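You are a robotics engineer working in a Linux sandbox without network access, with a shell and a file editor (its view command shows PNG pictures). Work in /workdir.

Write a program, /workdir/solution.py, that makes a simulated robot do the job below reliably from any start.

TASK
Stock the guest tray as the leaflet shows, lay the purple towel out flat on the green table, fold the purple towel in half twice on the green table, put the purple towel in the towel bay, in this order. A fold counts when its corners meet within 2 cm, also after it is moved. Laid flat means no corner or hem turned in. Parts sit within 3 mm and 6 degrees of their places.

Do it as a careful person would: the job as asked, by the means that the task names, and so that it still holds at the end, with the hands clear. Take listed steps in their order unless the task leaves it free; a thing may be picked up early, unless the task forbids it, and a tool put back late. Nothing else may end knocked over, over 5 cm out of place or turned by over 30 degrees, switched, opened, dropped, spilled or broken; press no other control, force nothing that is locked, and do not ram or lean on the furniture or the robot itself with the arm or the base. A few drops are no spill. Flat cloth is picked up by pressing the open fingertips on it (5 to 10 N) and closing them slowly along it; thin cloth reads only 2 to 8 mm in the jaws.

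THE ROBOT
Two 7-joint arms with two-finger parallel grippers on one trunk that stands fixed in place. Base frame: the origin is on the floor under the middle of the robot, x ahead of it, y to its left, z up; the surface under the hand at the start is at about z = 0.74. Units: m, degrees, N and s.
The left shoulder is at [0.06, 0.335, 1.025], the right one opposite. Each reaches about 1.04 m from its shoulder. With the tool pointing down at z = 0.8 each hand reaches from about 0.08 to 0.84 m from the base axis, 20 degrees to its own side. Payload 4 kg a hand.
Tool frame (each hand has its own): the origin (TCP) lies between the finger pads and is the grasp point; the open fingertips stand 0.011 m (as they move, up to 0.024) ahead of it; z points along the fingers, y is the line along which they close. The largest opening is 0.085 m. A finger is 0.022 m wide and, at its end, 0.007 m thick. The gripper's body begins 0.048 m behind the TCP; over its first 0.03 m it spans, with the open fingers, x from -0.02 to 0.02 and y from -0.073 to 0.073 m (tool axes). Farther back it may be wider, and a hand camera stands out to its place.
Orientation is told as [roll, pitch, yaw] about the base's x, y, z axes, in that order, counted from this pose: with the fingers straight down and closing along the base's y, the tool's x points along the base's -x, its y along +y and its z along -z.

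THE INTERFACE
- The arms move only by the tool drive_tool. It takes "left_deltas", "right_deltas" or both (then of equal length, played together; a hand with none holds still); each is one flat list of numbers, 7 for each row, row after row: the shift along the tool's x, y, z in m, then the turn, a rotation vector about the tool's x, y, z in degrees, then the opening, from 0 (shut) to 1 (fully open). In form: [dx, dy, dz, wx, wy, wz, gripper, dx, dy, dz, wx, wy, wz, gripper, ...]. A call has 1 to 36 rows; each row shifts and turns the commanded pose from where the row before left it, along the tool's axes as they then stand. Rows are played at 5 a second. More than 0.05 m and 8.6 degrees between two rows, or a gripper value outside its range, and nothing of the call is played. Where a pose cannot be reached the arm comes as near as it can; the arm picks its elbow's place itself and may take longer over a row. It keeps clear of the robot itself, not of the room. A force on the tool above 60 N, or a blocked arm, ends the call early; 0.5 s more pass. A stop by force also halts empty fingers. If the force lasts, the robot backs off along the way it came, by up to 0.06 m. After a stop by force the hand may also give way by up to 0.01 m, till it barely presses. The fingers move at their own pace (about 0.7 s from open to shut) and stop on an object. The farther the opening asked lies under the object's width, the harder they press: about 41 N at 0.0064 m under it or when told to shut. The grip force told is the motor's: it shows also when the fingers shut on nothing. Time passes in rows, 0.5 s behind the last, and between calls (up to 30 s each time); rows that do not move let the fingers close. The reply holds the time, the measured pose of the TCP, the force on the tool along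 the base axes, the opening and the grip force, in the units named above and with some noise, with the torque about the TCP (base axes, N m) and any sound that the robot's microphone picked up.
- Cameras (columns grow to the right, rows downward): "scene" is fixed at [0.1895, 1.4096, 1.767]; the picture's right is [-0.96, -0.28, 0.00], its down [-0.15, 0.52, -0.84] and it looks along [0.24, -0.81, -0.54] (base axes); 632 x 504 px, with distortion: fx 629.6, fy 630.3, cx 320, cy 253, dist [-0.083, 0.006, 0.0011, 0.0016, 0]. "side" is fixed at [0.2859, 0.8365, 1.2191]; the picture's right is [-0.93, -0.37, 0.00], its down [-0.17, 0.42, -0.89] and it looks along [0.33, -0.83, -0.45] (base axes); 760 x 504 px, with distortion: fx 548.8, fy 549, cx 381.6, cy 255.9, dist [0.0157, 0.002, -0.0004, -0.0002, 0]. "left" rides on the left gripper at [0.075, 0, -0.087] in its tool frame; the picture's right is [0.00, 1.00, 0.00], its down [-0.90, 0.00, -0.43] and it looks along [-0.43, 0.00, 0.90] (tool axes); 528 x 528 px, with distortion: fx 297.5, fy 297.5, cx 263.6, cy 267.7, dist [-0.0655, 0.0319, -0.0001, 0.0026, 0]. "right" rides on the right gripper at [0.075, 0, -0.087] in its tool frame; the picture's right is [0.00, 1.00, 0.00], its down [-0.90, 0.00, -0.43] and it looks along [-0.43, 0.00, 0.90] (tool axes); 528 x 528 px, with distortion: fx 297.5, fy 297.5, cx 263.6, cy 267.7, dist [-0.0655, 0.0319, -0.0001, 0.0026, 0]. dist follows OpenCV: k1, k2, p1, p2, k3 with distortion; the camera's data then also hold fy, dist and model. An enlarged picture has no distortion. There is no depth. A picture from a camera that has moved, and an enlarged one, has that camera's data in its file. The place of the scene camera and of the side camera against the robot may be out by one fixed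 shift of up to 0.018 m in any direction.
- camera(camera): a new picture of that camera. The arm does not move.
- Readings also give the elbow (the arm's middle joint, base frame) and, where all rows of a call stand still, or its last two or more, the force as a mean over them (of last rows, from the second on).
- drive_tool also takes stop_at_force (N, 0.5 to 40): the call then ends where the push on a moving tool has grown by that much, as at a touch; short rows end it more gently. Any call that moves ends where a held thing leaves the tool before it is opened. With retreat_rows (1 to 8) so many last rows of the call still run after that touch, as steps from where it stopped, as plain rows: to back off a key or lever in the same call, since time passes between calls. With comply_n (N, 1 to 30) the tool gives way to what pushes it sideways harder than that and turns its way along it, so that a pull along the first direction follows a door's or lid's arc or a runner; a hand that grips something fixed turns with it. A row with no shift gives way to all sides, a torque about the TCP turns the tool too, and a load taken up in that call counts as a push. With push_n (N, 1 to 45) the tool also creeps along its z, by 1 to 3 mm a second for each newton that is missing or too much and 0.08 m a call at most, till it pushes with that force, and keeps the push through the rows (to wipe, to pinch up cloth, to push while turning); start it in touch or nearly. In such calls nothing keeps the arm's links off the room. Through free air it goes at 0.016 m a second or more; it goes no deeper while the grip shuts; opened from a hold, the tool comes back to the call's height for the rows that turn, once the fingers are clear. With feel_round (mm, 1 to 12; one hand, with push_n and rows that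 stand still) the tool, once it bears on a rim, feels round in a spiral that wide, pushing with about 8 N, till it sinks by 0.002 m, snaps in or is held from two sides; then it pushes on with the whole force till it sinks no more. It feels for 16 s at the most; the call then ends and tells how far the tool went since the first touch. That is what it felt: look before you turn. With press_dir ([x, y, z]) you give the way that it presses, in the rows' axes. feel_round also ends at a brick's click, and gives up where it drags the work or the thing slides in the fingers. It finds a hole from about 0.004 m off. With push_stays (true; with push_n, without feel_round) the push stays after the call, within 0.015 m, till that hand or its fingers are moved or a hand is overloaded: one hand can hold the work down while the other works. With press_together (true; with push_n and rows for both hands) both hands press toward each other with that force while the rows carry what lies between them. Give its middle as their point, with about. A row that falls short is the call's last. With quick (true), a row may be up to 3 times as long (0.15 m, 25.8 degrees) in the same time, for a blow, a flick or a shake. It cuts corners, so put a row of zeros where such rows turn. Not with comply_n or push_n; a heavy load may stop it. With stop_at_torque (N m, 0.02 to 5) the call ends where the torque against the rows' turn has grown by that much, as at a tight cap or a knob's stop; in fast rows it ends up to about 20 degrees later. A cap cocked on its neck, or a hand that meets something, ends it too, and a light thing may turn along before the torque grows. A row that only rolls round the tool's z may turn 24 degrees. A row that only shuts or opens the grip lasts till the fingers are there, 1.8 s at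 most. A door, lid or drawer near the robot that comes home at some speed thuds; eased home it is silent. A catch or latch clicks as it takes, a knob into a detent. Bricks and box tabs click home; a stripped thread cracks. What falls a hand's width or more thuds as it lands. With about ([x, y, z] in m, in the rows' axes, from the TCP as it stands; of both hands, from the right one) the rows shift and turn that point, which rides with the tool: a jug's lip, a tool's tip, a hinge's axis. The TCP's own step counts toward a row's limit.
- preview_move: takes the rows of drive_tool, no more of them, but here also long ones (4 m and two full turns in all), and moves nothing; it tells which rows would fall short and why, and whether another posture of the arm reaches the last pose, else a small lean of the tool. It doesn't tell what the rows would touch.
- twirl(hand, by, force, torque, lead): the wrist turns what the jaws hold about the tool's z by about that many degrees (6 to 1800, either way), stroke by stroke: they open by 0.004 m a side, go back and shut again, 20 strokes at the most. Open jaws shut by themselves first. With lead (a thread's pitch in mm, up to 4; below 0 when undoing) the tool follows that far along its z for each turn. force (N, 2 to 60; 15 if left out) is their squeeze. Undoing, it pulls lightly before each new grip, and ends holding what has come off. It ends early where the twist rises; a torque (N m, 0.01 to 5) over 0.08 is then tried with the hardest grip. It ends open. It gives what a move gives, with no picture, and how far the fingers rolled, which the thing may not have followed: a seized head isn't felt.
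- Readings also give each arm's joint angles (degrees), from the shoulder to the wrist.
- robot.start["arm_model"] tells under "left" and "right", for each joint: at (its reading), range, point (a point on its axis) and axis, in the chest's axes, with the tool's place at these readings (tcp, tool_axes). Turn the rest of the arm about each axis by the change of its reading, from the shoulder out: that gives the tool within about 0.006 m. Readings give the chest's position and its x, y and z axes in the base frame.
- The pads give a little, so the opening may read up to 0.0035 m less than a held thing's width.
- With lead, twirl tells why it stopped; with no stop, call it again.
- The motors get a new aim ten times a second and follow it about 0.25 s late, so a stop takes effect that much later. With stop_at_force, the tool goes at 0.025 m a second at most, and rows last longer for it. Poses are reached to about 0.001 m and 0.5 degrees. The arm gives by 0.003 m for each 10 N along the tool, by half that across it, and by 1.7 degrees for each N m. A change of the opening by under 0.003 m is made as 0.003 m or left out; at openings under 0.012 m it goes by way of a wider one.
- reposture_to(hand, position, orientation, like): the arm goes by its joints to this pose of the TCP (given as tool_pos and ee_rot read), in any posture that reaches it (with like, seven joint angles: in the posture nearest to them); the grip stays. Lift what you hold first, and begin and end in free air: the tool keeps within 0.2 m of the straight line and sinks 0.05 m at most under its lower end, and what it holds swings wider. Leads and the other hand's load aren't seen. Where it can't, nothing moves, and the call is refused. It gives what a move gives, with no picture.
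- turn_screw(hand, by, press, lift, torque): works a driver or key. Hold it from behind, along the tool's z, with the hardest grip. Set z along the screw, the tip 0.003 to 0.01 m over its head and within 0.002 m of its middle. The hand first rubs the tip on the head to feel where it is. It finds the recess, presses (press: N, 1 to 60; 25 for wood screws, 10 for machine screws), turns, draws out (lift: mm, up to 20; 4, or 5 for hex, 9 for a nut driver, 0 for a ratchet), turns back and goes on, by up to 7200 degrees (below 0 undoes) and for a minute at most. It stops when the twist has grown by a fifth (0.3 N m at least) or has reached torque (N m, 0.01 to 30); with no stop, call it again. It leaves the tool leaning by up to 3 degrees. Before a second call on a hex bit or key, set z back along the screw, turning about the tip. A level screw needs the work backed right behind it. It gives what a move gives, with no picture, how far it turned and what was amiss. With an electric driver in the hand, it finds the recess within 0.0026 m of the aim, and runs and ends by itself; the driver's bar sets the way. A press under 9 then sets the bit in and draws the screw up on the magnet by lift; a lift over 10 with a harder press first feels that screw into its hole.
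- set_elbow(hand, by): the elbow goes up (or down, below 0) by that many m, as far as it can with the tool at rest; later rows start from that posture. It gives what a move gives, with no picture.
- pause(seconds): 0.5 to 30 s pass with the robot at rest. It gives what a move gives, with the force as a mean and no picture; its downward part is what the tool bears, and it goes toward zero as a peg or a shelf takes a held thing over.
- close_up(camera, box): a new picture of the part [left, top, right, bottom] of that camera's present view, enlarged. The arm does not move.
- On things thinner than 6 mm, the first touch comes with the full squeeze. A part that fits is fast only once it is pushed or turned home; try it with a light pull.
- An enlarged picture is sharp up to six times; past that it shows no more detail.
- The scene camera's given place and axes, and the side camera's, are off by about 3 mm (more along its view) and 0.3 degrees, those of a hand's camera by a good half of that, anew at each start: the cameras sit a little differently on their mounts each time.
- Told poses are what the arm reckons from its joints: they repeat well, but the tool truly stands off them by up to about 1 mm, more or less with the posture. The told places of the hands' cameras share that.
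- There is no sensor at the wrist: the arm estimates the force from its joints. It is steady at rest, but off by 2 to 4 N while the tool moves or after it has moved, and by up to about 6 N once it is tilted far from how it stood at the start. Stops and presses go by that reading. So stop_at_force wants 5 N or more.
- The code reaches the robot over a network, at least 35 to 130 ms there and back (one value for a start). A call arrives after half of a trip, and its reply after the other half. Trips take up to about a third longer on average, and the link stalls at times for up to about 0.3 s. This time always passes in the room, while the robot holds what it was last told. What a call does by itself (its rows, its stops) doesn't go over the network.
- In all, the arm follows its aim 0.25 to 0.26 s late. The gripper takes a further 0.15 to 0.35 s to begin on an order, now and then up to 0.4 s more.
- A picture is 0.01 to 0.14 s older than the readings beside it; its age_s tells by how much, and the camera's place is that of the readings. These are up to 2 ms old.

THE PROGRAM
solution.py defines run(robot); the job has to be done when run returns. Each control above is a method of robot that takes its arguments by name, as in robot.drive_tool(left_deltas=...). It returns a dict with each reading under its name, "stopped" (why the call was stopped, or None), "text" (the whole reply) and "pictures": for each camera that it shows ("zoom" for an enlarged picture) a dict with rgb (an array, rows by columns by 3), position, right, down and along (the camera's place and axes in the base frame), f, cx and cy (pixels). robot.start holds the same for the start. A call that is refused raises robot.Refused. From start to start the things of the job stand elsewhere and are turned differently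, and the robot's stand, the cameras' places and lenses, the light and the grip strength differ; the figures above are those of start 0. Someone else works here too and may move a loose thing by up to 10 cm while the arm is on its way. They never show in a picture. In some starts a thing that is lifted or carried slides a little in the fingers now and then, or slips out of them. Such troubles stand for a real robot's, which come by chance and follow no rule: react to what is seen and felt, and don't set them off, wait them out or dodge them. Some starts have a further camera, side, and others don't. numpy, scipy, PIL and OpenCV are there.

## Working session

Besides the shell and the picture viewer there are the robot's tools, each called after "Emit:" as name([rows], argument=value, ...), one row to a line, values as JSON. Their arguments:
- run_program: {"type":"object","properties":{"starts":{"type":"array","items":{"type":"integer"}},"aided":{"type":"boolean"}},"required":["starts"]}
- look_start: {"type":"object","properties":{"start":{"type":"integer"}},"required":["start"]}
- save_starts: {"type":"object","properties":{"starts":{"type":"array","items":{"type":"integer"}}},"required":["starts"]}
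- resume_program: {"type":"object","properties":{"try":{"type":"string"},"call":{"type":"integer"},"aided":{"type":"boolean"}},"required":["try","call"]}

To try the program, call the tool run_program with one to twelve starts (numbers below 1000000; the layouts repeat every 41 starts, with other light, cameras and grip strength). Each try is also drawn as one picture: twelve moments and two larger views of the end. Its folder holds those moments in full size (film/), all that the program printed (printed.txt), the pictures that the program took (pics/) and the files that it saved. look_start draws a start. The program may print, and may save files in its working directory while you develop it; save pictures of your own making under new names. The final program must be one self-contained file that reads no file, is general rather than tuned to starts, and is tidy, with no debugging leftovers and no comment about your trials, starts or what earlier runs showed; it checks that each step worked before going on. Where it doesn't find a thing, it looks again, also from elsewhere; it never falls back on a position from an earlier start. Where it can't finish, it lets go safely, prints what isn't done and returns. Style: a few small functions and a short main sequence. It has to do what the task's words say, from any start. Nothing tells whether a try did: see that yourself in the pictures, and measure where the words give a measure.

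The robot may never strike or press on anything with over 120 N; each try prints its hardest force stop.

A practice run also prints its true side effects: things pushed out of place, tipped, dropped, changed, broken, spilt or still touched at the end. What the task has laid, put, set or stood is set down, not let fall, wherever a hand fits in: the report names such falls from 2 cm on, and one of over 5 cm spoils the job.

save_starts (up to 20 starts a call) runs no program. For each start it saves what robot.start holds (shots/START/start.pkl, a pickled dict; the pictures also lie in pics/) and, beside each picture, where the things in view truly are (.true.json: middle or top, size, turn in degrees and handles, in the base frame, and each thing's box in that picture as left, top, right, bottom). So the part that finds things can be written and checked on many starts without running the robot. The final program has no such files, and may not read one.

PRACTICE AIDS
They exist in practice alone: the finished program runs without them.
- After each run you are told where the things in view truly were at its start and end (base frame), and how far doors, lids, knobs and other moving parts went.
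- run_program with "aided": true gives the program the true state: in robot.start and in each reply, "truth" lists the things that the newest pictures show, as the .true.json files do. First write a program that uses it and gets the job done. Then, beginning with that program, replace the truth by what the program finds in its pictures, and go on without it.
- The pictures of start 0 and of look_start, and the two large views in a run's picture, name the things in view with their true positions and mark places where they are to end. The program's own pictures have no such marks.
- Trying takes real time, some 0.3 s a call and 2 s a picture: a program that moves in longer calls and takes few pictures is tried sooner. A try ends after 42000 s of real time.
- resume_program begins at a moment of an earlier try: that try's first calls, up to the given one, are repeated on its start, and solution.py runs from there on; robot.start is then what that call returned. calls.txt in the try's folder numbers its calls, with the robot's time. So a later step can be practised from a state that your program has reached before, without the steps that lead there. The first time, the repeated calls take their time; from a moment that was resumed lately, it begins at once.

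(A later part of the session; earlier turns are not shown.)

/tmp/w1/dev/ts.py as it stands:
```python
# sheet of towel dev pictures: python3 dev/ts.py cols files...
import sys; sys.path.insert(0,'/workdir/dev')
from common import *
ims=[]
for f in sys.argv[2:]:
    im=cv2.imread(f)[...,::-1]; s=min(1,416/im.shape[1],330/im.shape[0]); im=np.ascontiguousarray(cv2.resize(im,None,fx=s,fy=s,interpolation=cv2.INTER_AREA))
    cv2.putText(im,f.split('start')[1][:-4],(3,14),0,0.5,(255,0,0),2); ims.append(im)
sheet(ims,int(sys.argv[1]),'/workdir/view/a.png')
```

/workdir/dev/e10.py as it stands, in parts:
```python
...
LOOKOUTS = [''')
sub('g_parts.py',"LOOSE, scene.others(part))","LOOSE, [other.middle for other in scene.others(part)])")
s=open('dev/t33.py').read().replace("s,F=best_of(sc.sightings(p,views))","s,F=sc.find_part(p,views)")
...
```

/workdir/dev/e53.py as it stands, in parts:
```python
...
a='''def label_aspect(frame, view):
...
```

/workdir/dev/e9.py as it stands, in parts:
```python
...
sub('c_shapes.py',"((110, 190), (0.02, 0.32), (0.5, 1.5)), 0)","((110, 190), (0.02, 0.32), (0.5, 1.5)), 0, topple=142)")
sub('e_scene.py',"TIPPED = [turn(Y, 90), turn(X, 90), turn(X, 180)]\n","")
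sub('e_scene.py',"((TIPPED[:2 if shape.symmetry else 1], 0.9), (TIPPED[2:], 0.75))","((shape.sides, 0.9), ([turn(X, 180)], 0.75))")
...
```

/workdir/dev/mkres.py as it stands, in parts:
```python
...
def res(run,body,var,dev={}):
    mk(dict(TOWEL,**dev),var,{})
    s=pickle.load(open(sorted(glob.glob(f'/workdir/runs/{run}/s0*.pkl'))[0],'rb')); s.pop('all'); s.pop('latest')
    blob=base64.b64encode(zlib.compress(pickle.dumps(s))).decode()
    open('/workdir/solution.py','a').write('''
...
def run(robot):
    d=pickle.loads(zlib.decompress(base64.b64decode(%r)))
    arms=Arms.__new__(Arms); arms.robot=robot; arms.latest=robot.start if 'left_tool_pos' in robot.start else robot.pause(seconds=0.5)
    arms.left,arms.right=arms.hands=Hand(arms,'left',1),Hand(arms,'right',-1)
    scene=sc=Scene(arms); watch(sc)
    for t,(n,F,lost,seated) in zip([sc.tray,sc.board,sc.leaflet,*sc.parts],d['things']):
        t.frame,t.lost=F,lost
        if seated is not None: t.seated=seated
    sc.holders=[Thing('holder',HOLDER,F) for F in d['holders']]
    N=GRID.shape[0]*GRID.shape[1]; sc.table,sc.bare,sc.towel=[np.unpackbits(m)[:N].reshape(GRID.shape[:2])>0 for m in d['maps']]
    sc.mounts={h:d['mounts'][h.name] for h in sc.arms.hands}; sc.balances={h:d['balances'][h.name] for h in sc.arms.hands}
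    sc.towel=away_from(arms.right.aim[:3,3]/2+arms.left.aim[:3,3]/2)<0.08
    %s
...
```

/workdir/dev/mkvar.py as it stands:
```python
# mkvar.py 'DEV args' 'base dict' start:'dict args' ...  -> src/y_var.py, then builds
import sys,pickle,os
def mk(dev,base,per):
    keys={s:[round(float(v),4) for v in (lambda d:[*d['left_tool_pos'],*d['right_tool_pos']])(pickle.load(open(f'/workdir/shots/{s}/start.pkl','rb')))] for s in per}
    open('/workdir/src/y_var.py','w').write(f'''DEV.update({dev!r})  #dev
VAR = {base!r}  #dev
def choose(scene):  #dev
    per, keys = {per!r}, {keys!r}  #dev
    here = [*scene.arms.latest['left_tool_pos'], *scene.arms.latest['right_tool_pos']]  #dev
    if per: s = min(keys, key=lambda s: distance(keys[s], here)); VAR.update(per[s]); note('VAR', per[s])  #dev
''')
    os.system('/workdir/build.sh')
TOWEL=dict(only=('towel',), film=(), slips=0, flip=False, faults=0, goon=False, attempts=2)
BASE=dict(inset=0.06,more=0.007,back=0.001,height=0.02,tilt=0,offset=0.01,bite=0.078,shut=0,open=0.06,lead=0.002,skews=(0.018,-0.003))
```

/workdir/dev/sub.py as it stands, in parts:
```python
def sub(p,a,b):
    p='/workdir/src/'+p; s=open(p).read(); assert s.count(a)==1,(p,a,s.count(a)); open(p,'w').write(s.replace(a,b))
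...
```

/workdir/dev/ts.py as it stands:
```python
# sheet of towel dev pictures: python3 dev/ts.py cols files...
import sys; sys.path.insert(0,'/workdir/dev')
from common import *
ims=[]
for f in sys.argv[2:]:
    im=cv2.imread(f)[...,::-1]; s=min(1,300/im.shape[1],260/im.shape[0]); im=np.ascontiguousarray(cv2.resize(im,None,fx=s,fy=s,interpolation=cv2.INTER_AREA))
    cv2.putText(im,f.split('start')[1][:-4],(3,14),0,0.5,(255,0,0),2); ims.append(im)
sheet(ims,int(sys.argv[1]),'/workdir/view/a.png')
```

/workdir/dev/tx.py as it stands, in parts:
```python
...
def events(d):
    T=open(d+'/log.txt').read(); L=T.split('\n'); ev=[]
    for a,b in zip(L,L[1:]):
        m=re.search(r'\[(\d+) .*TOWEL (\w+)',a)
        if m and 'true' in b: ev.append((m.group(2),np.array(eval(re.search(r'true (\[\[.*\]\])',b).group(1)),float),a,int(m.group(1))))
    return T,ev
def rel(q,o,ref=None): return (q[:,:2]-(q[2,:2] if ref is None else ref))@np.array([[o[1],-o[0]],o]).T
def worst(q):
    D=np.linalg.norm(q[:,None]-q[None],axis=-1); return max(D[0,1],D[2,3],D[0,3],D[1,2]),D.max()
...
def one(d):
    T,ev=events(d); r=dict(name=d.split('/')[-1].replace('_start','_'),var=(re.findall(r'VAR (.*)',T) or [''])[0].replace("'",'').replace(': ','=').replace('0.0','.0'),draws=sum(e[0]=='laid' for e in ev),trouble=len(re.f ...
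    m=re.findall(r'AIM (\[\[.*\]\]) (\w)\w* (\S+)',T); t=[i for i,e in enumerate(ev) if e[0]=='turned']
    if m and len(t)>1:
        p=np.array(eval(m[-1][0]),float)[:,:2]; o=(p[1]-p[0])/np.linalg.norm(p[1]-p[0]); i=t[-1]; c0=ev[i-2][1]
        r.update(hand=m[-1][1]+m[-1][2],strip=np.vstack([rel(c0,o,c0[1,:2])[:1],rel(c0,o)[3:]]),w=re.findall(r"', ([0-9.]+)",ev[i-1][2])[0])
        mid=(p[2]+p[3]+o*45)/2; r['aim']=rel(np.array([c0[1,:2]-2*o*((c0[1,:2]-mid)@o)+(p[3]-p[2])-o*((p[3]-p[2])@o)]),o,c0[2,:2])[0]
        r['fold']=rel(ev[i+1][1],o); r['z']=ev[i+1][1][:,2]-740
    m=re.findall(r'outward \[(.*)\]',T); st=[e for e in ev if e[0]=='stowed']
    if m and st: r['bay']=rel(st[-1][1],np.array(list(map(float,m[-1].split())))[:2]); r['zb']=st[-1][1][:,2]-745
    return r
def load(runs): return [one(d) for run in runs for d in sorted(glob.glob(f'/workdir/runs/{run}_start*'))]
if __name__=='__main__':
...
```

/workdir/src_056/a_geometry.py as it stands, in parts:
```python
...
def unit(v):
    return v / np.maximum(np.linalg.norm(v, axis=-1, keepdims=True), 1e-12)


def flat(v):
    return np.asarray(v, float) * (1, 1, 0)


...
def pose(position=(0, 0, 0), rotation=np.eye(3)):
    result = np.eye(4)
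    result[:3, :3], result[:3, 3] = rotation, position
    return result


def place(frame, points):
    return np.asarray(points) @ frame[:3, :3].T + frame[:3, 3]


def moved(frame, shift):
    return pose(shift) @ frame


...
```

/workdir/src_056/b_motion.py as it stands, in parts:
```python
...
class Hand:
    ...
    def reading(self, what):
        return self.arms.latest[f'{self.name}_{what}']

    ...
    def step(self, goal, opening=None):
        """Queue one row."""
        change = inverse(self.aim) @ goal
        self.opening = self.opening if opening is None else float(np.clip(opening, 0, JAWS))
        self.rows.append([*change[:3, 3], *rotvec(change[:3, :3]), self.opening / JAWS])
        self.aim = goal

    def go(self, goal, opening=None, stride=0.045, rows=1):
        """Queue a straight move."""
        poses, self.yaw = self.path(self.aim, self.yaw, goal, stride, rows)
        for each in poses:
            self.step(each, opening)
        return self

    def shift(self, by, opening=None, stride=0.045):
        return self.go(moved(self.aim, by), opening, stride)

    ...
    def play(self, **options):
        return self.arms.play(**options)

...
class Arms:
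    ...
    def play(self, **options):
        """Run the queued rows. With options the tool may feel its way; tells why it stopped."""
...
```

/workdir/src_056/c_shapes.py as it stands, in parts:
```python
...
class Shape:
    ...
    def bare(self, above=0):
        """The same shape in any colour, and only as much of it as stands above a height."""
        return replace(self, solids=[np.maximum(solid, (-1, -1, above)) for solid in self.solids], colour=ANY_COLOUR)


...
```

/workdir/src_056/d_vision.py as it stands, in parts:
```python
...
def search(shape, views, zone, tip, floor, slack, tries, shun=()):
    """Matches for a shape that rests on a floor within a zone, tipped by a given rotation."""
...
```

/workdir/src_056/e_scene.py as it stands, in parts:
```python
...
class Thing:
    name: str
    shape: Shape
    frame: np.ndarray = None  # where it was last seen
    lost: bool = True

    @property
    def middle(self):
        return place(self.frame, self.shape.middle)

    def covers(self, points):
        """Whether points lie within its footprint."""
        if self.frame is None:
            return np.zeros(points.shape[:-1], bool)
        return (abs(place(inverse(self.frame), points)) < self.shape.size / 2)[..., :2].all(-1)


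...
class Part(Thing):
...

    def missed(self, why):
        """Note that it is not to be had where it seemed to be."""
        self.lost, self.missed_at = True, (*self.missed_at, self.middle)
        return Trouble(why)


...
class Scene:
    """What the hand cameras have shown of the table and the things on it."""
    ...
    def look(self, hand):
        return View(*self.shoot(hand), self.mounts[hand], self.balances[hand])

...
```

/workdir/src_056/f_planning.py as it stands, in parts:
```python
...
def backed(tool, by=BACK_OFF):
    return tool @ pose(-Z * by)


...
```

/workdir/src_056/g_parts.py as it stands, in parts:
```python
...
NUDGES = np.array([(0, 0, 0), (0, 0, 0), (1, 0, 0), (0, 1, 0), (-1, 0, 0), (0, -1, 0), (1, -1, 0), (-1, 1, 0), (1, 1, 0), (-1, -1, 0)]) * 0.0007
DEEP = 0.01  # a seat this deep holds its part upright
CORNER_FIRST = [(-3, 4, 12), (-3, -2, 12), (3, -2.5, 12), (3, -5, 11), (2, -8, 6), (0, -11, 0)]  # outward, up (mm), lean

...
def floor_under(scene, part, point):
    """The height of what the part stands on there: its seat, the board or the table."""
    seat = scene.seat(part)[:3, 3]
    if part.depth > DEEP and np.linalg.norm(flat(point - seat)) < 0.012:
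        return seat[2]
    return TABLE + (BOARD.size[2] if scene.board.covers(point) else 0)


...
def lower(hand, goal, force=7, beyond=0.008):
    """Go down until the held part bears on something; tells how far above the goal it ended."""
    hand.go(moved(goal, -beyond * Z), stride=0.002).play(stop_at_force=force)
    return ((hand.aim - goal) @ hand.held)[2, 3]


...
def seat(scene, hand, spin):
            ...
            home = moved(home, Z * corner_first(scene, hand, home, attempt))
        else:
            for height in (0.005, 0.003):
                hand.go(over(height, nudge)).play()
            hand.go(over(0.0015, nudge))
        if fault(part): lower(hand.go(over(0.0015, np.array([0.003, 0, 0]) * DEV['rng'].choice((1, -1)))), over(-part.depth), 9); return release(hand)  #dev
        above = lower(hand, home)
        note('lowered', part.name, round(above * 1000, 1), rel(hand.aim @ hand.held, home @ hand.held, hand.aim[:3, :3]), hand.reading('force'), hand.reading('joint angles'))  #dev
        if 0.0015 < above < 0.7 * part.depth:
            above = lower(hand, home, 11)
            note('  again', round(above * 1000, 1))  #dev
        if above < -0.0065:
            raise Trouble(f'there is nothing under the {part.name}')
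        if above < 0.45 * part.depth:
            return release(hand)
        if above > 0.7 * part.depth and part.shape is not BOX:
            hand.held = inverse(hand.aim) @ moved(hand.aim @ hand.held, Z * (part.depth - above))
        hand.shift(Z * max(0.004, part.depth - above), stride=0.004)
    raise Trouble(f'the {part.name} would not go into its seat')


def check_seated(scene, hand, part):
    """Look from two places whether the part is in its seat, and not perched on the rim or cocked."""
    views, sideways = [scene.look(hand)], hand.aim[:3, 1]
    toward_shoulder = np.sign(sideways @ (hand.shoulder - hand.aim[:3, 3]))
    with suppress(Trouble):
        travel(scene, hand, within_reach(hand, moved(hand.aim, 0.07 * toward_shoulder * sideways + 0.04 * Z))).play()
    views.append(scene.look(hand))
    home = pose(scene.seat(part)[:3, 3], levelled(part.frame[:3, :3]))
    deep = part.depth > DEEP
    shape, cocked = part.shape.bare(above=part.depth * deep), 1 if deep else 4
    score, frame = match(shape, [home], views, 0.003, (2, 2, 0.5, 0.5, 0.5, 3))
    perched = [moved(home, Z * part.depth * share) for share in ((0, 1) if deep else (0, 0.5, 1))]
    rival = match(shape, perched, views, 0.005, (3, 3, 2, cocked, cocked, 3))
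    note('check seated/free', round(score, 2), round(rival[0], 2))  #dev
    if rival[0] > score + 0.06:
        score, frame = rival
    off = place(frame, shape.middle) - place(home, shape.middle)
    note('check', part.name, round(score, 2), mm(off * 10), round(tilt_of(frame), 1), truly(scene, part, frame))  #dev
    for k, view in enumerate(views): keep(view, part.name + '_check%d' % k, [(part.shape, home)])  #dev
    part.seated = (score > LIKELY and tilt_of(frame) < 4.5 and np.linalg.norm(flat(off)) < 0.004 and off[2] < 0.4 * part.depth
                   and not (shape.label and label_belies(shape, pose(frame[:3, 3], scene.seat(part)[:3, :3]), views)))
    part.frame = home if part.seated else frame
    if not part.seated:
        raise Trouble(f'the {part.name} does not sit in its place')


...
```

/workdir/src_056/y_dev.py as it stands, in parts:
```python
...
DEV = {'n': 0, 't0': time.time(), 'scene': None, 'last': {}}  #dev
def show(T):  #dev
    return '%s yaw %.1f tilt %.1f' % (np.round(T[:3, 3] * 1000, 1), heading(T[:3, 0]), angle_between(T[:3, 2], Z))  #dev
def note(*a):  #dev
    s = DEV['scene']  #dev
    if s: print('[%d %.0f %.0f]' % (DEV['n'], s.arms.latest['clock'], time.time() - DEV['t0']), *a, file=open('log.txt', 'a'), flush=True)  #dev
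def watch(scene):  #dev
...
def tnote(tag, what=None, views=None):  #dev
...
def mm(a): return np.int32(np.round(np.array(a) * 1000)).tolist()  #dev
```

```bash
cd /workdir/dev; cat > e57.py <<'EOF'
from sub import *
sub('g_parts.py',"""        if 0.0015 < above < 0.7 * part.depth:
            above = lower(hand, home, 11)""","""        if 0.0015 < above < 0.7 * part.depth and part.deep:
            above = lower(hand, home, 11)""")
sub('g_parts.py',"if above < 0.45 * part.depth:","if above < (0.45 * part.depth if part.deep else 0.0014):")
sub('g_parts.py',"DEEP = 0.01  # a seat this deep holds its part upright\n","")
sub('g_parts.py',"if part.depth > DEEP and","if part.deep and")
sub('g_parts.py',"""    deep = part.depth > DEEP
    shape, cocked = part.shape.bare(above=part.depth * deep), 1 if deep else 4""","""    shape, cocked = part.shape.bare(above=part.depth * part.deep), 1 if part.deep else 4""")
sub('g_parts.py',"((0, 1) if deep else","((0, 1) if part.deep else")
sub('g_parts.py',"if rival[0] > score + 0.06:","if rival[0] > score + (0.06 if part.deep else 0.025):")
sub('e_scene.py',"    def missed(self, why):",'''    @property
    def deep(self):
        """Whether its seat holds it upright; in a shallow one it can lie cocked."""
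        return self.depth > 0.01

    def missed(self, why):''')
EOF
python3 e57.py; grep -n DEEP ../src/*.py; cat > r57.py <<'EOF'
from mkres import *
import sys
run,onward,kind=sys.argv[1],sys.argv[2],sys.argv[3]
body=f'''hand=sc.arms.right; onward=unit(np.array([{onward},0])); hand.opening=0; kind={kind!r}
    tips=place(hand.aim, 0.024*Z); floor=0.745; rot=hand.aim[:3,:3].copy(); note('tips', mm(tips), show(hand.aim))
    tnote('in')
    def stroke(shift,width):
        start, opening = hand.aim, max(hand.opening, hand.reading('width'))
        for part in (1 / 4, 2 / 4, 3 / 4, 1, 1): hand.step(moved(start, shift * part), opening + (width - opening) * part)
    def rise():
        for up, stride in ((0.03, 0.01), (0.05, 0.025)): hand.go(moved(hand.aim, up * Z), stride=stride)
        hand.play()
    first=(0.032 - hand.reading('width') / 2) * onward + 0.005 * Z
    if kind=='base':
        stroke(first,0.06); hand.play(); tnote('open',hand.reading('force')); rise(); tnote('risen')
        at=lambda ahead,h: backed(pose(flat(tips)+onward*ahead+Z*(floor+h),rot),0.024)
        for h in (0.032,0.026):
            hand.go(at(-0.05,0.08),0.0).go(at(-0.05,h),stride=0.015).go(at(0.055,h),stride=0.015).play(); tnote('skim',hand.reading('force')); rise(); tnote('risen')
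    if kind=='slide':
        stroke(first,0.06); hand.shift(0.05*onward+0.006*Z,stride=0.012); hand.play(); tnote('open',hand.reading('force')); rise(); tnote('risen')
'''
res(run,body,{},dict(film=True,own=('in','open','risen')))
EOF
python3 r57.py 056_start339 -0.78,-0.63 base
```

```text
2103 solution.py
```

Emit:
resume_program(try="056_start339", call=330, aided=true)

```text
start 339: the program crashed; ended at 710 s after 0 calls; force stops 0; side effects: guest towel is still touched; picture: runs/057_start339/film.png
truly, at the start (base frame, m): guest tray middle [0.508, -0.523, 0.753], turned -51.0 degrees; green rinsing cup middle [0.511, 0.314, 0.784], turned -91.0 degrees; green cup lid middle [0.421, 0.315, 0.761], turned -91.0 degrees; shampoo bottle middle [0.283, 0.321, 0.755], turned -89.0 degrees; body wash bottle middle [0.519, 0.199, 0.79], turned -91.0 degrees; white soap dish middle [0.327, 0.177, 0.756], turned -108.0 degrees; yellow soap bar middle [0.44, 0.215, 0.759], turned -91.0 degrees; toothbrush box middle [0.596, 0.333, 0.827], turned -91.0 degrees; toothbrush box middle [0.595, 0.273, 0.827], turned -91.0 degrees; purple towel middle [0.489, -0.127, 0.754], its own corners [[0.636, -0.029, 0.743], [0.401, 0.061, 0.744], [0.355, -0.228, 0.743], [0.541, -0.312, 0.758]], 63% lying open; green table top [0.67, -0.1, 0.74], turned -90.0 degrees; towel bay top [0.453, -0.567, 0.745], turned -51.0 degrees; grey parts board middle [0.475, 0.259, 0.753], turned -91.0 degrees; leaflet middle [0.841, -0.031, 0.873], turned -98.0 degrees
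truly, at the end (base frame, m): guest tray middle [0.508, -0.523, 0.753], turned -51.0 degrees; green rinsing cup middle [0.574, -0.39, 0.791], turned -99.0 degrees; green cup lid middle [0.573, -0.39, 0.836], turned -93.0 degrees; shampoo bottle middle [0.568, -0.493, 0.788], turned -51.0 degrees; body wash bottle middle [0.607, -0.541, 0.788], turned -50.0 degrees; white soap dish middle [0.523, -0.436, 0.769], turned 129.0 degrees; yellow soap bar middle [0.523, -0.437, 0.776], turned -51.0 degrees; toothbrush box middle [0.664, -0.489, 0.825], turned 129.0 degrees; toothbrush box middle [0.625, -0.443, 0.825], turned -51.0 degrees; purple towel middle [0.455, -0.562, 0.766], its own corners [[0.385, -0.518, 0.792], [0.439, -0.503, 0.804], [0.376, -0.527, 0.773], [0.384, -0.524, 0.787]], 20% lying open; green table top [0.67, -0.1, 0.74], turned -90.0 degrees; towel bay top [0.453, -0.567, 0.745], turned -51.0 degrees; grey parts board middle [0.475, 0.259, 0.753], turned -91.0 degrees
Traceback (most recent call last):
  File "solution.py", line 2120, in run
    tnote('in')
    ~~~~~^^^^^^
  File "solution.py", line 2000, in tnote
    p = s.arms.robot.start['pictures']; cam = 'side' if 'side' in p else 'scene'; p = p[cam]  #dev
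                                                                                      ~^^^^^
KeyError: 'scene'
```

```bash
cd /workdir/dev; python3 - <<'EOF'
s=open('mkres.py').read()
s=s.replace("    scene=sc=Scene(arms); watch(sc)\n","""    scene=sc=Scene(arms); watch(sc)
    if DEV['film']:
        try: robot.start['pictures']=robot.camera(camera='side')['pictures']
        except robot.Refused: robot.start['pictures']=robot.camera(camera='scene')['pictures']
""")
open('mkres.py','w').write(s)
EOF
python3 r57.py 056_start339 -0.78,-0.63 base
```

```text
2103 solution.py
```

Emit:
resume_program(try="056_start339", call=330, aided=true)

```text
start 339: the program ran to its end; ended at 727 s after 19 calls; force stops 0; side effects: none; picture: runs/058_start339/film.png
truly, at the start (base frame, m): guest tray middle [0.508, -0.523, 0.753], turned -51.0 degrees; green rinsing cup middle [0.511, 0.314, 0.784], turned -91.0 degrees; green cup lid middle [0.421, 0.315, 0.761], turned -91.0 degrees; shampoo bottle middle [0.283, 0.321, 0.755], turned -89.0 degrees; body wash bottle middle [0.519, 0.199, 0.79], turned -91.0 degrees; white soap dish middle [0.327, 0.177, 0.756], turned -108.0 degrees; yellow soap bar middle [0.44, 0.215, 0.759], turned -91.0 degrees; toothbrush box middle [0.596, 0.333, 0.827], turned -91.0 degrees; toothbrush box middle [0.595, 0.273, 0.827], turned -91.0 degrees; purple towel middle [0.489, -0.127, 0.754], its own corners [[0.636, -0.029, 0.743], [0.401, 0.061, 0.744], [0.355, -0.228, 0.743], [0.541, -0.312, 0.758]], 63% lying open; green table top [0.67, -0.1, 0.74], turned -90.0 degrees; towel bay top [0.453, -0.567, 0.745], turned -51.0 degrees; grey parts board middle [0.475, 0.259, 0.753], turned -91.0 degrees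; leaflet middle [0.841, -0.031, 0.873], turned -98.0 degrees
truly, at the end (base frame, m): guest tray middle [0.508, -0.523, 0.753], turned -51.0 degrees; green rinsing cup middle [0.574, -0.39, 0.791], turned -99.0 degrees; green cup lid middle [0.573, -0.39, 0.836], turned -93.0 degrees; shampoo bottle middle [0.568, -0.493, 0.788], turned -51.0 degrees; body wash bottle middle [0.607, -0.541, 0.788], turned -50.0 degrees; white soap dish middle [0.523, -0.436, 0.769], turned 129.0 degrees; yellow soap bar middle [0.523, -0.437, 0.776], turned -51.0 degrees; toothbrush box middle [0.664, -0.489, 0.825], turned 129.0 degrees; toothbrush box middle [0.625, -0.443, 0.825], turned -51.0 degrees; purple towel middle [0.428, -0.582, 0.762], its own corners [[0.329, -0.559, 0.752], [0.334, -0.573, 0.754], [0.328, -0.565, 0.748], [0.342, -0.547, 0.754]], 23% lying open; green table top [0.67, -0.1, 0.74], turned -90.0 degrees; towel bay top [0.453, -0.567, 0.745], turned -51.0 degrees; grey parts board middle [0.475, 0.259, 0.753], turned -91.0 degrees
```

```bash
cd /workdir; d=$(ls -d runs/05* | tail -1); echo $d; cut -c1-200 $d/log.txt; python3 dev/ts.py 4 $d/t*.jpg
```

```text
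runs/058_start339
[0 710 39] tips [421, -556, 771] [ 428.5 -549.5  792.9] yaw -51.7 tilt 155.6
[2 710 44] TOWEL in 
[2 710 44]    true [[385, -518, 791], [439, -503, 804], [376, -527, 773], [384, -523, 787]] 0.2 0.813
[5 712 59] TOWEL open [0.0, 0.6, 2.2]
[5 712 59]    true [[344, -540, 757], [353, -546, 769], [330, -563, 748], [353, -537, 753]] 0.27 0.788
[8 715 67] TOWEL risen 
[8 715 67]    true [[344, -541, 757], [353, -547, 768], [330, -564, 748], [353, -537, 753]] 0.27 0.789
[10 718 76] TOWEL skim [-0.4, 0.0, 0.9]
[10 718 76]    true [[344, -541, 757], [353, -547, 768], [330, -564, 748], [353, -537, 753]] 0.27 0.789
[13 721 81] TOWEL risen 
[13 721 81]    true [[344, -541, 757], [353, -547, 768], [330, -564, 748], [353, -537, 753]] 0.27 0.789
[15 724 99] TOWEL skim [1.8, 0.0, 1.5]
[15 724 99]    true [[329, -559, 752], [334, -573, 754], [328, -565, 748], [342, -548, 755]] 0.23 0.791
[18 727 110] TOWEL risen 
[18 727 110]    true [[329, -559, 752], [334, -573, 754], [328, -565, 748], [342, -547, 754]] 0.23 0.787
```

```bash
cd /workdir; ls runs/058_start339 runs/058_start339/pics | tr '\n' ' '; cat dev/ts.py
```

```text
runs/058_start339: calls.txt film film.png log.txt pics printed.txt solution.py t000_in.jpg t001_in.jpg t003_open.jpg t004_open.jpg t006_risen.jpg t007_risen.jpg t009_skim.jpg t011_risen.jpg t012_risen.jpg t014_skim.jpg t016_risen.jpg t017_risen.jpg  runs/058_start339/pics: 377_side.json 377_side.png 378_zoom.json 378_zoom.png 379_right.json 379_right.png 381_zoom.json 381_zoom.png 382_right.json 382_right.png 384_zoom.json 384_zoom.png 385_right.json 385_right.png 387_zoom.json 387_zoom.png 389_zoom.json 389_zoom.png 390_right.json 390_right.png 392_zoom.json 392_zoom.png 394_zoom.json 394_zoom.png 395_right.json 395_right.png # sheet of towel dev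 pictures: python3 dev/ts.py cols files...
import sys; sys.path.insert(0,'/workdir/dev')
from common import *
ims=[]
for f in sys.argv[2:]:
    im=cv2.imread(f)[...,::-1]; s=min(1,300/im.shape[1],260/im.shape[0]); im=np.ascontiguousarray(cv2.resize(im,None,fx=s,fy=s,interpolation=cv2.INTER_AREA))
    cv2.putText(im,f.split('start')[1][:-4],(3,14),0,0.5,(255,0,0),2); ims.append(im)
sheet(ims,int(sys.argv[1]),'/workdir/view/a.png')
```

View /workdir/view/a.png

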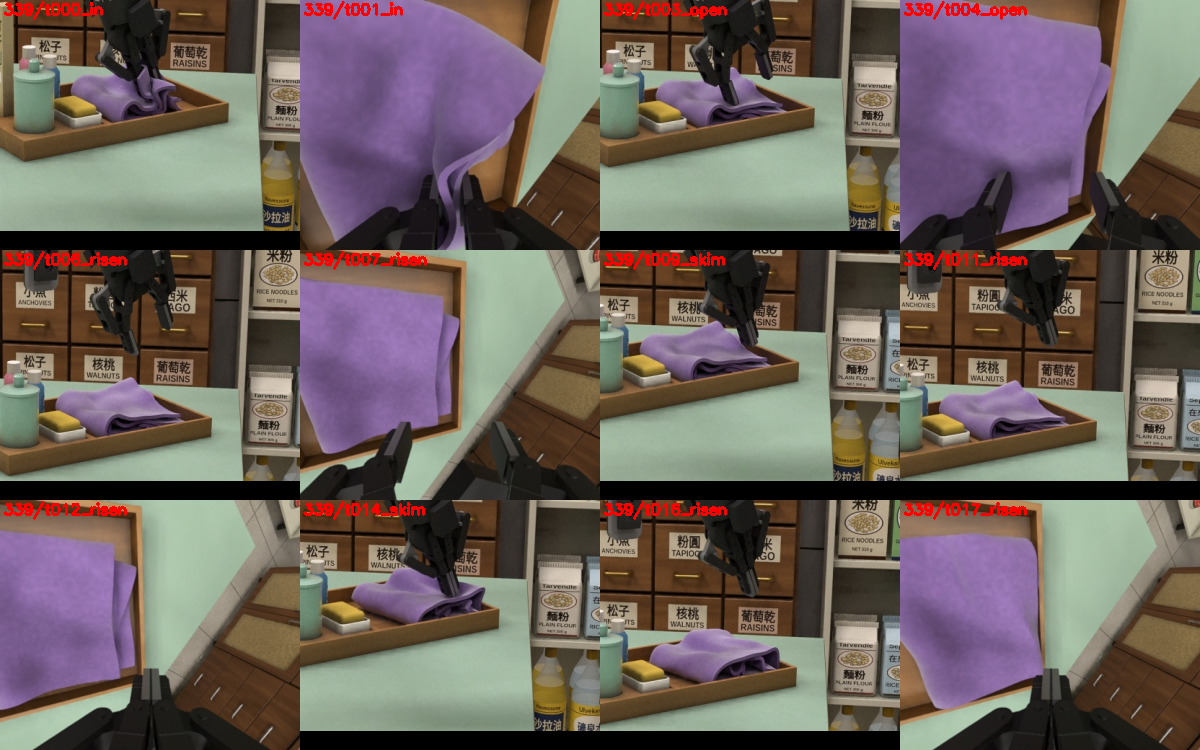

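```bash
cd /workdir; cat > dev/sg.py <<'EOF'
# stages of the stow: A,B,D relative to C as (near, out, up)
from tx import *
def r3(q,o): return np.c_[rel(q,o),q[:,2]-q[2,2]]
f=lambda q:' '.join('%3d,%3d,%2d'%tuple(np.round(q[i])) for i in (0,1,3))
for run in sys.argv[1:]:
  for d in sorted(glob.glob(f'/workdir/runs/{run}_start*')):
    T,ev=events(d); k=[i for i,e in enumerate(ev) if e[0]=='lifted']; m=re.findall(r'outward \[(.*)\]',T)
    if not k or not m: continue
    i=k[0]; look,pin,lift,over,inn,go=ev[i-2:i+4]
    c=np.array(eval(re.search(r'look (\[\[.*?\]\])',look[2]).group(1)),float); o=c[2]+c[3]-c[0]-c[1]; o/=np.linalg.norm(o); ob=np.array(list(map(float,m[0].split())))[:2]
    j=eval(re.findall(r'\[[^\[\]]*\]',pin[2])[-1]); w=re.findall(r"', ([0-9.]+)",pin[2])[0]
    ch=rel(go[1],ob)-rel(look[1],o)
    print(d.split('/')[-1].replace('_start','_').ljust(7),'tab',s(rel(look[1],o)),'|pin',f(r3(pin[1],o)),'w'+w[3:6].ljust(3,'0'),'b%2d'%j[5],'|in',f(r3(inn[1],ob)),'zC%d'%(inn[1][2,2]-745),'|ch',s(ch),'[%d]'%worst(rel(go[1],ob))[1])
EOF
cd dev; python3 sg.py 053 054 055 056
```

```text
053_12  tab  15,  6  11, -7  17,  6 |pin  13, 11,16   8, -8,42  15,  8, 8 w127 b23 |in  11, -8,23  10,-38,28  14,  0,13 zC24 |ch  -2, -2   3, -6  -3,  0 [18]
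053_30  tab   3,-10  -2,-14  -2,  8 |pin   5, -9,27  -5,-14,36  -7,  3, 2 w124 b32 |in   6,-27,17  -4,-40,19  -8, -6, 6 zC31 |ch   5,-17   7,-18   1, -7 [33]
053_34  tab  12, -1  15, -6  -1,  5 |pin   7, 13,29  16, -5,51  -5,  3, 3 w124 b14 |in  15,-26,32  27,-45,29  -1, -5, 9 zC22 |ch   2, -7   8,-10   2, -3 [28]
053_36  tab  28,-14  19, -8  12, -7 |pin  31,  1,29  18,  3,43  13, 13,27 w109 b26 |in  39,-19,14  28,-27,28  21, -5,24 zC23 |ch   4, -3   8,-11   2, -2 [35]
053_4   tab  15,-14  16,-16   9,-12 |pin  16,  9,29  15,  1,37  12, 12,24 w108 b21 |in  24, -3,25  24,-13,29  19,  3,22 zC21 |ch   3, -5   8,-11   5, -2 [36]
053_7   tab   6,  8   6,  6   0, 10 |pin   4,  8,12   7, -8,47  -1,  5, 2 w155 b29 |in  11,-18,17  13,-55,37   5,-14,12 zC26 |ch   0, -5  -1, -5   1, -3 [7]
053_8   tab  20,-14  27,-39  16, -5 |pin  29,  4,34  29,-14,31  15, 13,15 w123 b18 |in  36,-19,26  31,-28,17  13,  8,10 zC18 |ch   2,-10  -3, -7   1, -6 [52]
054_0   tab   5,  3  -3, -1   2,  5 |pin   4, -2,35 -12,-22,52  -1,  6, 4 w120 b15 |in   3,-27,35 -17,-55,27  -8,  5, 9 zC33 |ch  -3,-12   0,-15  -2, -6 [16]
054_14  tab  -7,  7  -7,  3 -10,  7 |pin  -5,  0, 6   2, -8,28 -10, -1, 1 w135 b24 |in -12,-17,17  -8,-31,32  -8,-11, 6 zC42 |ch  -3, -2   0, -4  -1,  1 [14]
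054_2   tab   0,  5   0,  0   2,  6 |pin  -1,  9,26   4, -9,51   1,  6, 9 w123 b13 |in  -2,-17,32  -8,-63,31   0, -6,22 zC28 |ch  -1, -9   1,-14   1,-12 [13]
054_21  tab   4,  6  -1,  1   2,  7 |pin  10,  2,29  -1,-22,63   2,  5, 5 w148 b22 |in   2,-22,30  -7,-68,36  -5, -4,14 zC32 |ch   6,-15   5,-11  -1, -1 [17]
054_32  tab  -1,  4  -2,  1  -5,  7 |pin   4, -4,19   7,-22,48  -8, -1, 2 w136 b 6 |in  -6,-30,36  -3,-71,30 -11,-17,24 zC30 |ch  -5,  6  -4,  4  -3,  6 [14]
054_38  tab  -4,  4 -11,  3  -3,  7 |pin  -3,  7,28 -11, -6,46  -5,  5,-1 w125 b 7 |in  -4,-19,30 -13,-39,31 -10,  5, 4 zC38 |ch   1, -2   3, -5   1,  4 [13]
054_5   tab   5,  5  -3,  3   3,  7 |pin   7,  0,28  -3, -7,54   4,  7, 3 w136 b18 |in   2,-26,28 -10,-53,41   1,  1,15 zC24 |ch   0, -3   3, -4   0,  1 [9]
055_1   tab   3,  8   3,  5  -3, -4 |pin   2,  3,11   6,  1,47   0, -4,12 w131 b 7 |in   5,-21,16   2,-63,35  -2,-13,12 zC33 |ch  -3,  3   2, -2  -3,  6 [11]
055_16  tab   8, 12  -1,  9   4,  4 |pin   9, -1,19  -4,  1,35   7, -4,14 w132 b21 |in  10,-22,16  -4,-23,28   5,-17,12 zC35 |ch   0, -4   2, -7  -2,  5 [10]
055_17  tab   7, 12   7,  5   6, -6 |pin   4,  7,11   2, -1,53   6, -2,18 w136 b24 |in   4, -5,16  -4,-59,40   8,-16,16 zC27 |ch  -1,-14  -5,-10  -2, -6 [12]
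055_18  tab   1,  7  -3,  7   2,  1 |pin   3,  0,23  -1,  1,28   3, -1,16 w128 b25 |in   4,-30,25  -2,-30,29   1,-16,21 zC31 |ch  -3,  1  -1, -2  -3,  7 [8]
055_19  tab   3,  9   1,  4   1, -1 |pin   3,  2,15   1,  6,29   2, -2,12 w129 b15 |in   3,-22,21  -1,-25,34   1,-16,15 zC29 |ch  -4,  3  -1,  1  -4, 11 [12]
055_6   tab   5, 10  -6,  3   2,  3 |pin   4,  5,13 -13, -9,57   1,  0,10 w125 b 8 |in   5,-14,16 -18,-56,43   2,-12,11 zC25 |ch  -2, -5   2, -1  -3,  6 [9]
055_9   tab   4,  4   2,  3   1, -4 |pin   6,  1,18   9,-21,54   3, -4,13 w127 b31 |in   7,-20,18  -1,-70,27   1,-15,14 zC36 |ch   5, -7   3, -9  -2,  6 [10]
056_335 tab   3,  6   0,  2  -3,  0 |pin   5, -1,15   8,-15,49   0, -6, 9 w132 b24 |in   5,-19,16   3,-67,26  -1,-16,10 zC41 |ch  -1,  1   0, -1  -3,  6 [8]
056_339 tab   4,  5  -7,  1   0, -4 |pin   3,  4,16  -8,-19,55   2, -1,13 w128 b13 |in   2,-13,19 -21,-64,32  -2, -9,15 zC28 |ch   4,-30   6,-28   6,-31 [35]
056_343 tab   4, 19   1,  6   8,  0 |pin  18, -4, 8   9,-29,51  19, -7, 2 w120 b24 |in  13,-11,10   8,-64,29  17, -9, 4 zC26 |ch   7,-20  10,-25   3, -5 [21]
056_352 tab   2, 13   0,  7   5, -5 |pin   0,  8,14   0,-10,59   4,  2,17 w131 b26 |in   0, -6,20 -14,-66,36   5,-14,20 zC26 |ch  -1,-11  -5, -9   0, -4 [12]
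056_358 tab   9, 11  -2, 11   5,  5 |pin   9,  5,22  -4,  8,34   3,  3,15 w124 b21 |in  10,-20,30  -2,-23,35   2,-13,22 zC26 |ch  -1, -2   3, -7  -3,  6 [12]
056_362 tab   3,  6  -4,  1  -2, -3 |pin   4,  2,16   2,-21,56   2, -3,12 w124 b23 |in   4,-17,17 -11,-71,27  -1,-13,12 zC33 |ch   0, -5  -1, -2  -3,  7 [8]
056_364 tab   2, 13  -4, 12   2,  1 |pin   2,  6,13  -7, 10,27   2,  0,13 w128 b27 |in   1,-17,13  -7,-16,20   3,-15, 7 zC33 |ch  -1,-10   3,-14  -1,  5 [7]
```

```bash
cd /workdir/dev; python3 - <<'EOF'
s=open('r57.py').read()
s=s.replace("""'''
res(""","""    if kind=='look':
        p=robot.start['pictures']; cam=list(p)[0]; p=p[cam]
        def zoom(tag):
            c = np.array([p['right'], p['down'], p['along']]) @ (tips - onward*0.03 - p['position']); u, v, h = p['f'] * c[0] / c[2] + p['cx'], p['f'] * c[1] / c[2] + p['cy'], p['f'] * 0.07 / c[2]
            cv2.imwrite('z%03d_%s.jpg' % (DEV['n'], tag), robot.close_up(camera=cam, box=[int(u - 1.8 * h), int(v - h), int(u + 1.8 * h), int(v + h)])['pictures']['zoom']['rgb'][..., 2::-1])
        zoom('in'); start=hand.aim; DEV['film']=(); DEV['own']=()
        for part in (.15,.3,.5,.75,1):
            hand.step(moved(start, first*part), 0.0116+0.0484*part); hand.play(); zoom('open'); tnote('open',hand.reading('force'))
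        rise(); zoom('risen'); tnote('risen')
'''
res(""")
open('r57.py','w').write(s)
EOF
python3 r57.py 056_start339 -0.78,-0.63 look
```

```text
2103 solution.py
```

Emit:
resume_program(try="056_start339", call=330, aided=true)

```text
start 339: the program ran to its end; ended at 721 s after 16 calls; force stops 0; side effects: none; picture: runs/059_start339/film.png
truly, at the start (base frame, m): guest tray middle [0.508, -0.523, 0.753], turned -51.0 degrees; green rinsing cup middle [0.511, 0.314, 0.784], turned -91.0 degrees; green cup lid middle [0.421, 0.315, 0.761], turned -91.0 degrees; shampoo bottle middle [0.283, 0.321, 0.755], turned -89.0 degrees; body wash bottle middle [0.519, 0.199, 0.79], turned -91.0 degrees; white soap dish middle [0.327, 0.177, 0.756], turned -108.0 degrees; yellow soap bar middle [0.44, 0.215, 0.759], turned -91.0 degrees; toothbrush box middle [0.596, 0.333, 0.827], turned -91.0 degrees; toothbrush box middle [0.595, 0.273, 0.827], turned -91.0 degrees; purple towel middle [0.489, -0.127, 0.754], its own corners [[0.636, -0.029, 0.743], [0.401, 0.061, 0.744], [0.355, -0.228, 0.743], [0.541, -0.312, 0.758]], 63% lying open; green table top [0.67, -0.1, 0.74], turned -90.0 degrees; towel bay top [0.453, -0.567, 0.745], turned -51.0 degrees; grey parts board middle [0.475, 0.259, 0.753], turned -91.0 degrees; leaflet middle [0.841, -0.031, 0.873], turned -98.0 degrees
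truly, at the end (base frame, m): guest tray middle [0.508, -0.523, 0.753], turned -51.0 degrees; green rinsing cup middle [0.574, -0.39, 0.791], turned -99.0 degrees; green cup lid middle [0.573, -0.39, 0.836], turned -93.0 degrees; shampoo bottle middle [0.568, -0.493, 0.788], turned -51.0 degrees; body wash bottle middle [0.607, -0.541, 0.788], turned -50.0 degrees; white soap dish middle [0.523, -0.436, 0.769], turned 129.0 degrees; yellow soap bar middle [0.523, -0.437, 0.776], turned -51.0 degrees; toothbrush box middle [0.664, -0.489, 0.825], turned 129.0 degrees; toothbrush box middle [0.625, -0.443, 0.825], turned -51.0 degrees; purple towel middle [0.445, -0.57, 0.76], its own corners [[0.342, -0.547, 0.757], [0.353, -0.549, 0.769], [0.328, -0.565, 0.748], [0.351, -0.541, 0.754]], 27% lying open; green table top [0.67, -0.1, 0.74], turned -90.0 degrees; towel bay top [0.453, -0.567, 0.745], turned -51.0 degrees; grey parts board middle [0.475, 0.259, 0.753], turned -91.0 degrees
```

```bash
cd /workdir; d=$(ls -d runs/05* | tail -1); echo $d; cut -c1-200 $d/log.txt; python3 - <<EOF
import cv2,glob,numpy as np
ims=[cv2.imread(f) for f in sorted(glob.glob('$d/z*.jpg'))]; print(ims[0].shape)
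ims=[cv2.resize(np.uint8(np.clip(i*1.3,0,255)),(540,300)) for i in ims]
while len(ims)%3: ims.append(ims[0]*0)
cv2.imwrite('view/a.png',np.vstack([np.hstack(ims[i:i+3]) for i in range(0,len(ims),3)]))
EOF
```

```text
runs/059_start339
[0 710 38] tips [421, -556, 771] [ 428.5 -549.5  792.9] yaw -51.7 tilt 155.6
[2 710 44] TOWEL in 
[2 710 44]    true [[385, -518, 791], [439, -503, 804], [376, -527, 773], [384, -523, 787]] 0.2 0.813
[3 712 62] TOWEL open [-0.3, 0.5, 2.8]
[3 712 62]    true [[378, -522, 799], [424, -502, 808], [368, -539, 776], [380, -526, 792]] 0.21 0.812
[4 714 75] TOWEL open [-0.8, -0.5, 1.6]
[4 714 75]    true [[386, -514, 812], [417, -505, 811], [363, -538, 781], [378, -525, 794]] 0.22 0.813
[5 715 88] TOWEL open [-1.1, 0.3, 1.4]
[5 715 88]    true [[385, -515, 811], [412, -512, 812], [329, -566, 748], [368, -531, 786]] 0.26 0.813
[6 717 98] TOWEL open [-0.6, -0.6, 1.0]
[6 717 98]    true [[348, -545, 781], [362, -544, 794], [328, -565, 748], [352, -541, 755]] 0.26 0.797
[7 718 107] TOWEL open [-1.5, -0.3, 0.5]
[7 718 107]    true [[343, -547, 757], [354, -548, 770], [328, -565, 748], [351, -541, 754]] 0.27 0.79
[8 720 114] TOWEL risen 
[8 720 114]    true [[342, -547, 757], [353, -549, 769], [328, -565, 748], [351, -541, 754]] 0.27 0.79
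(505, 760, 3)
```

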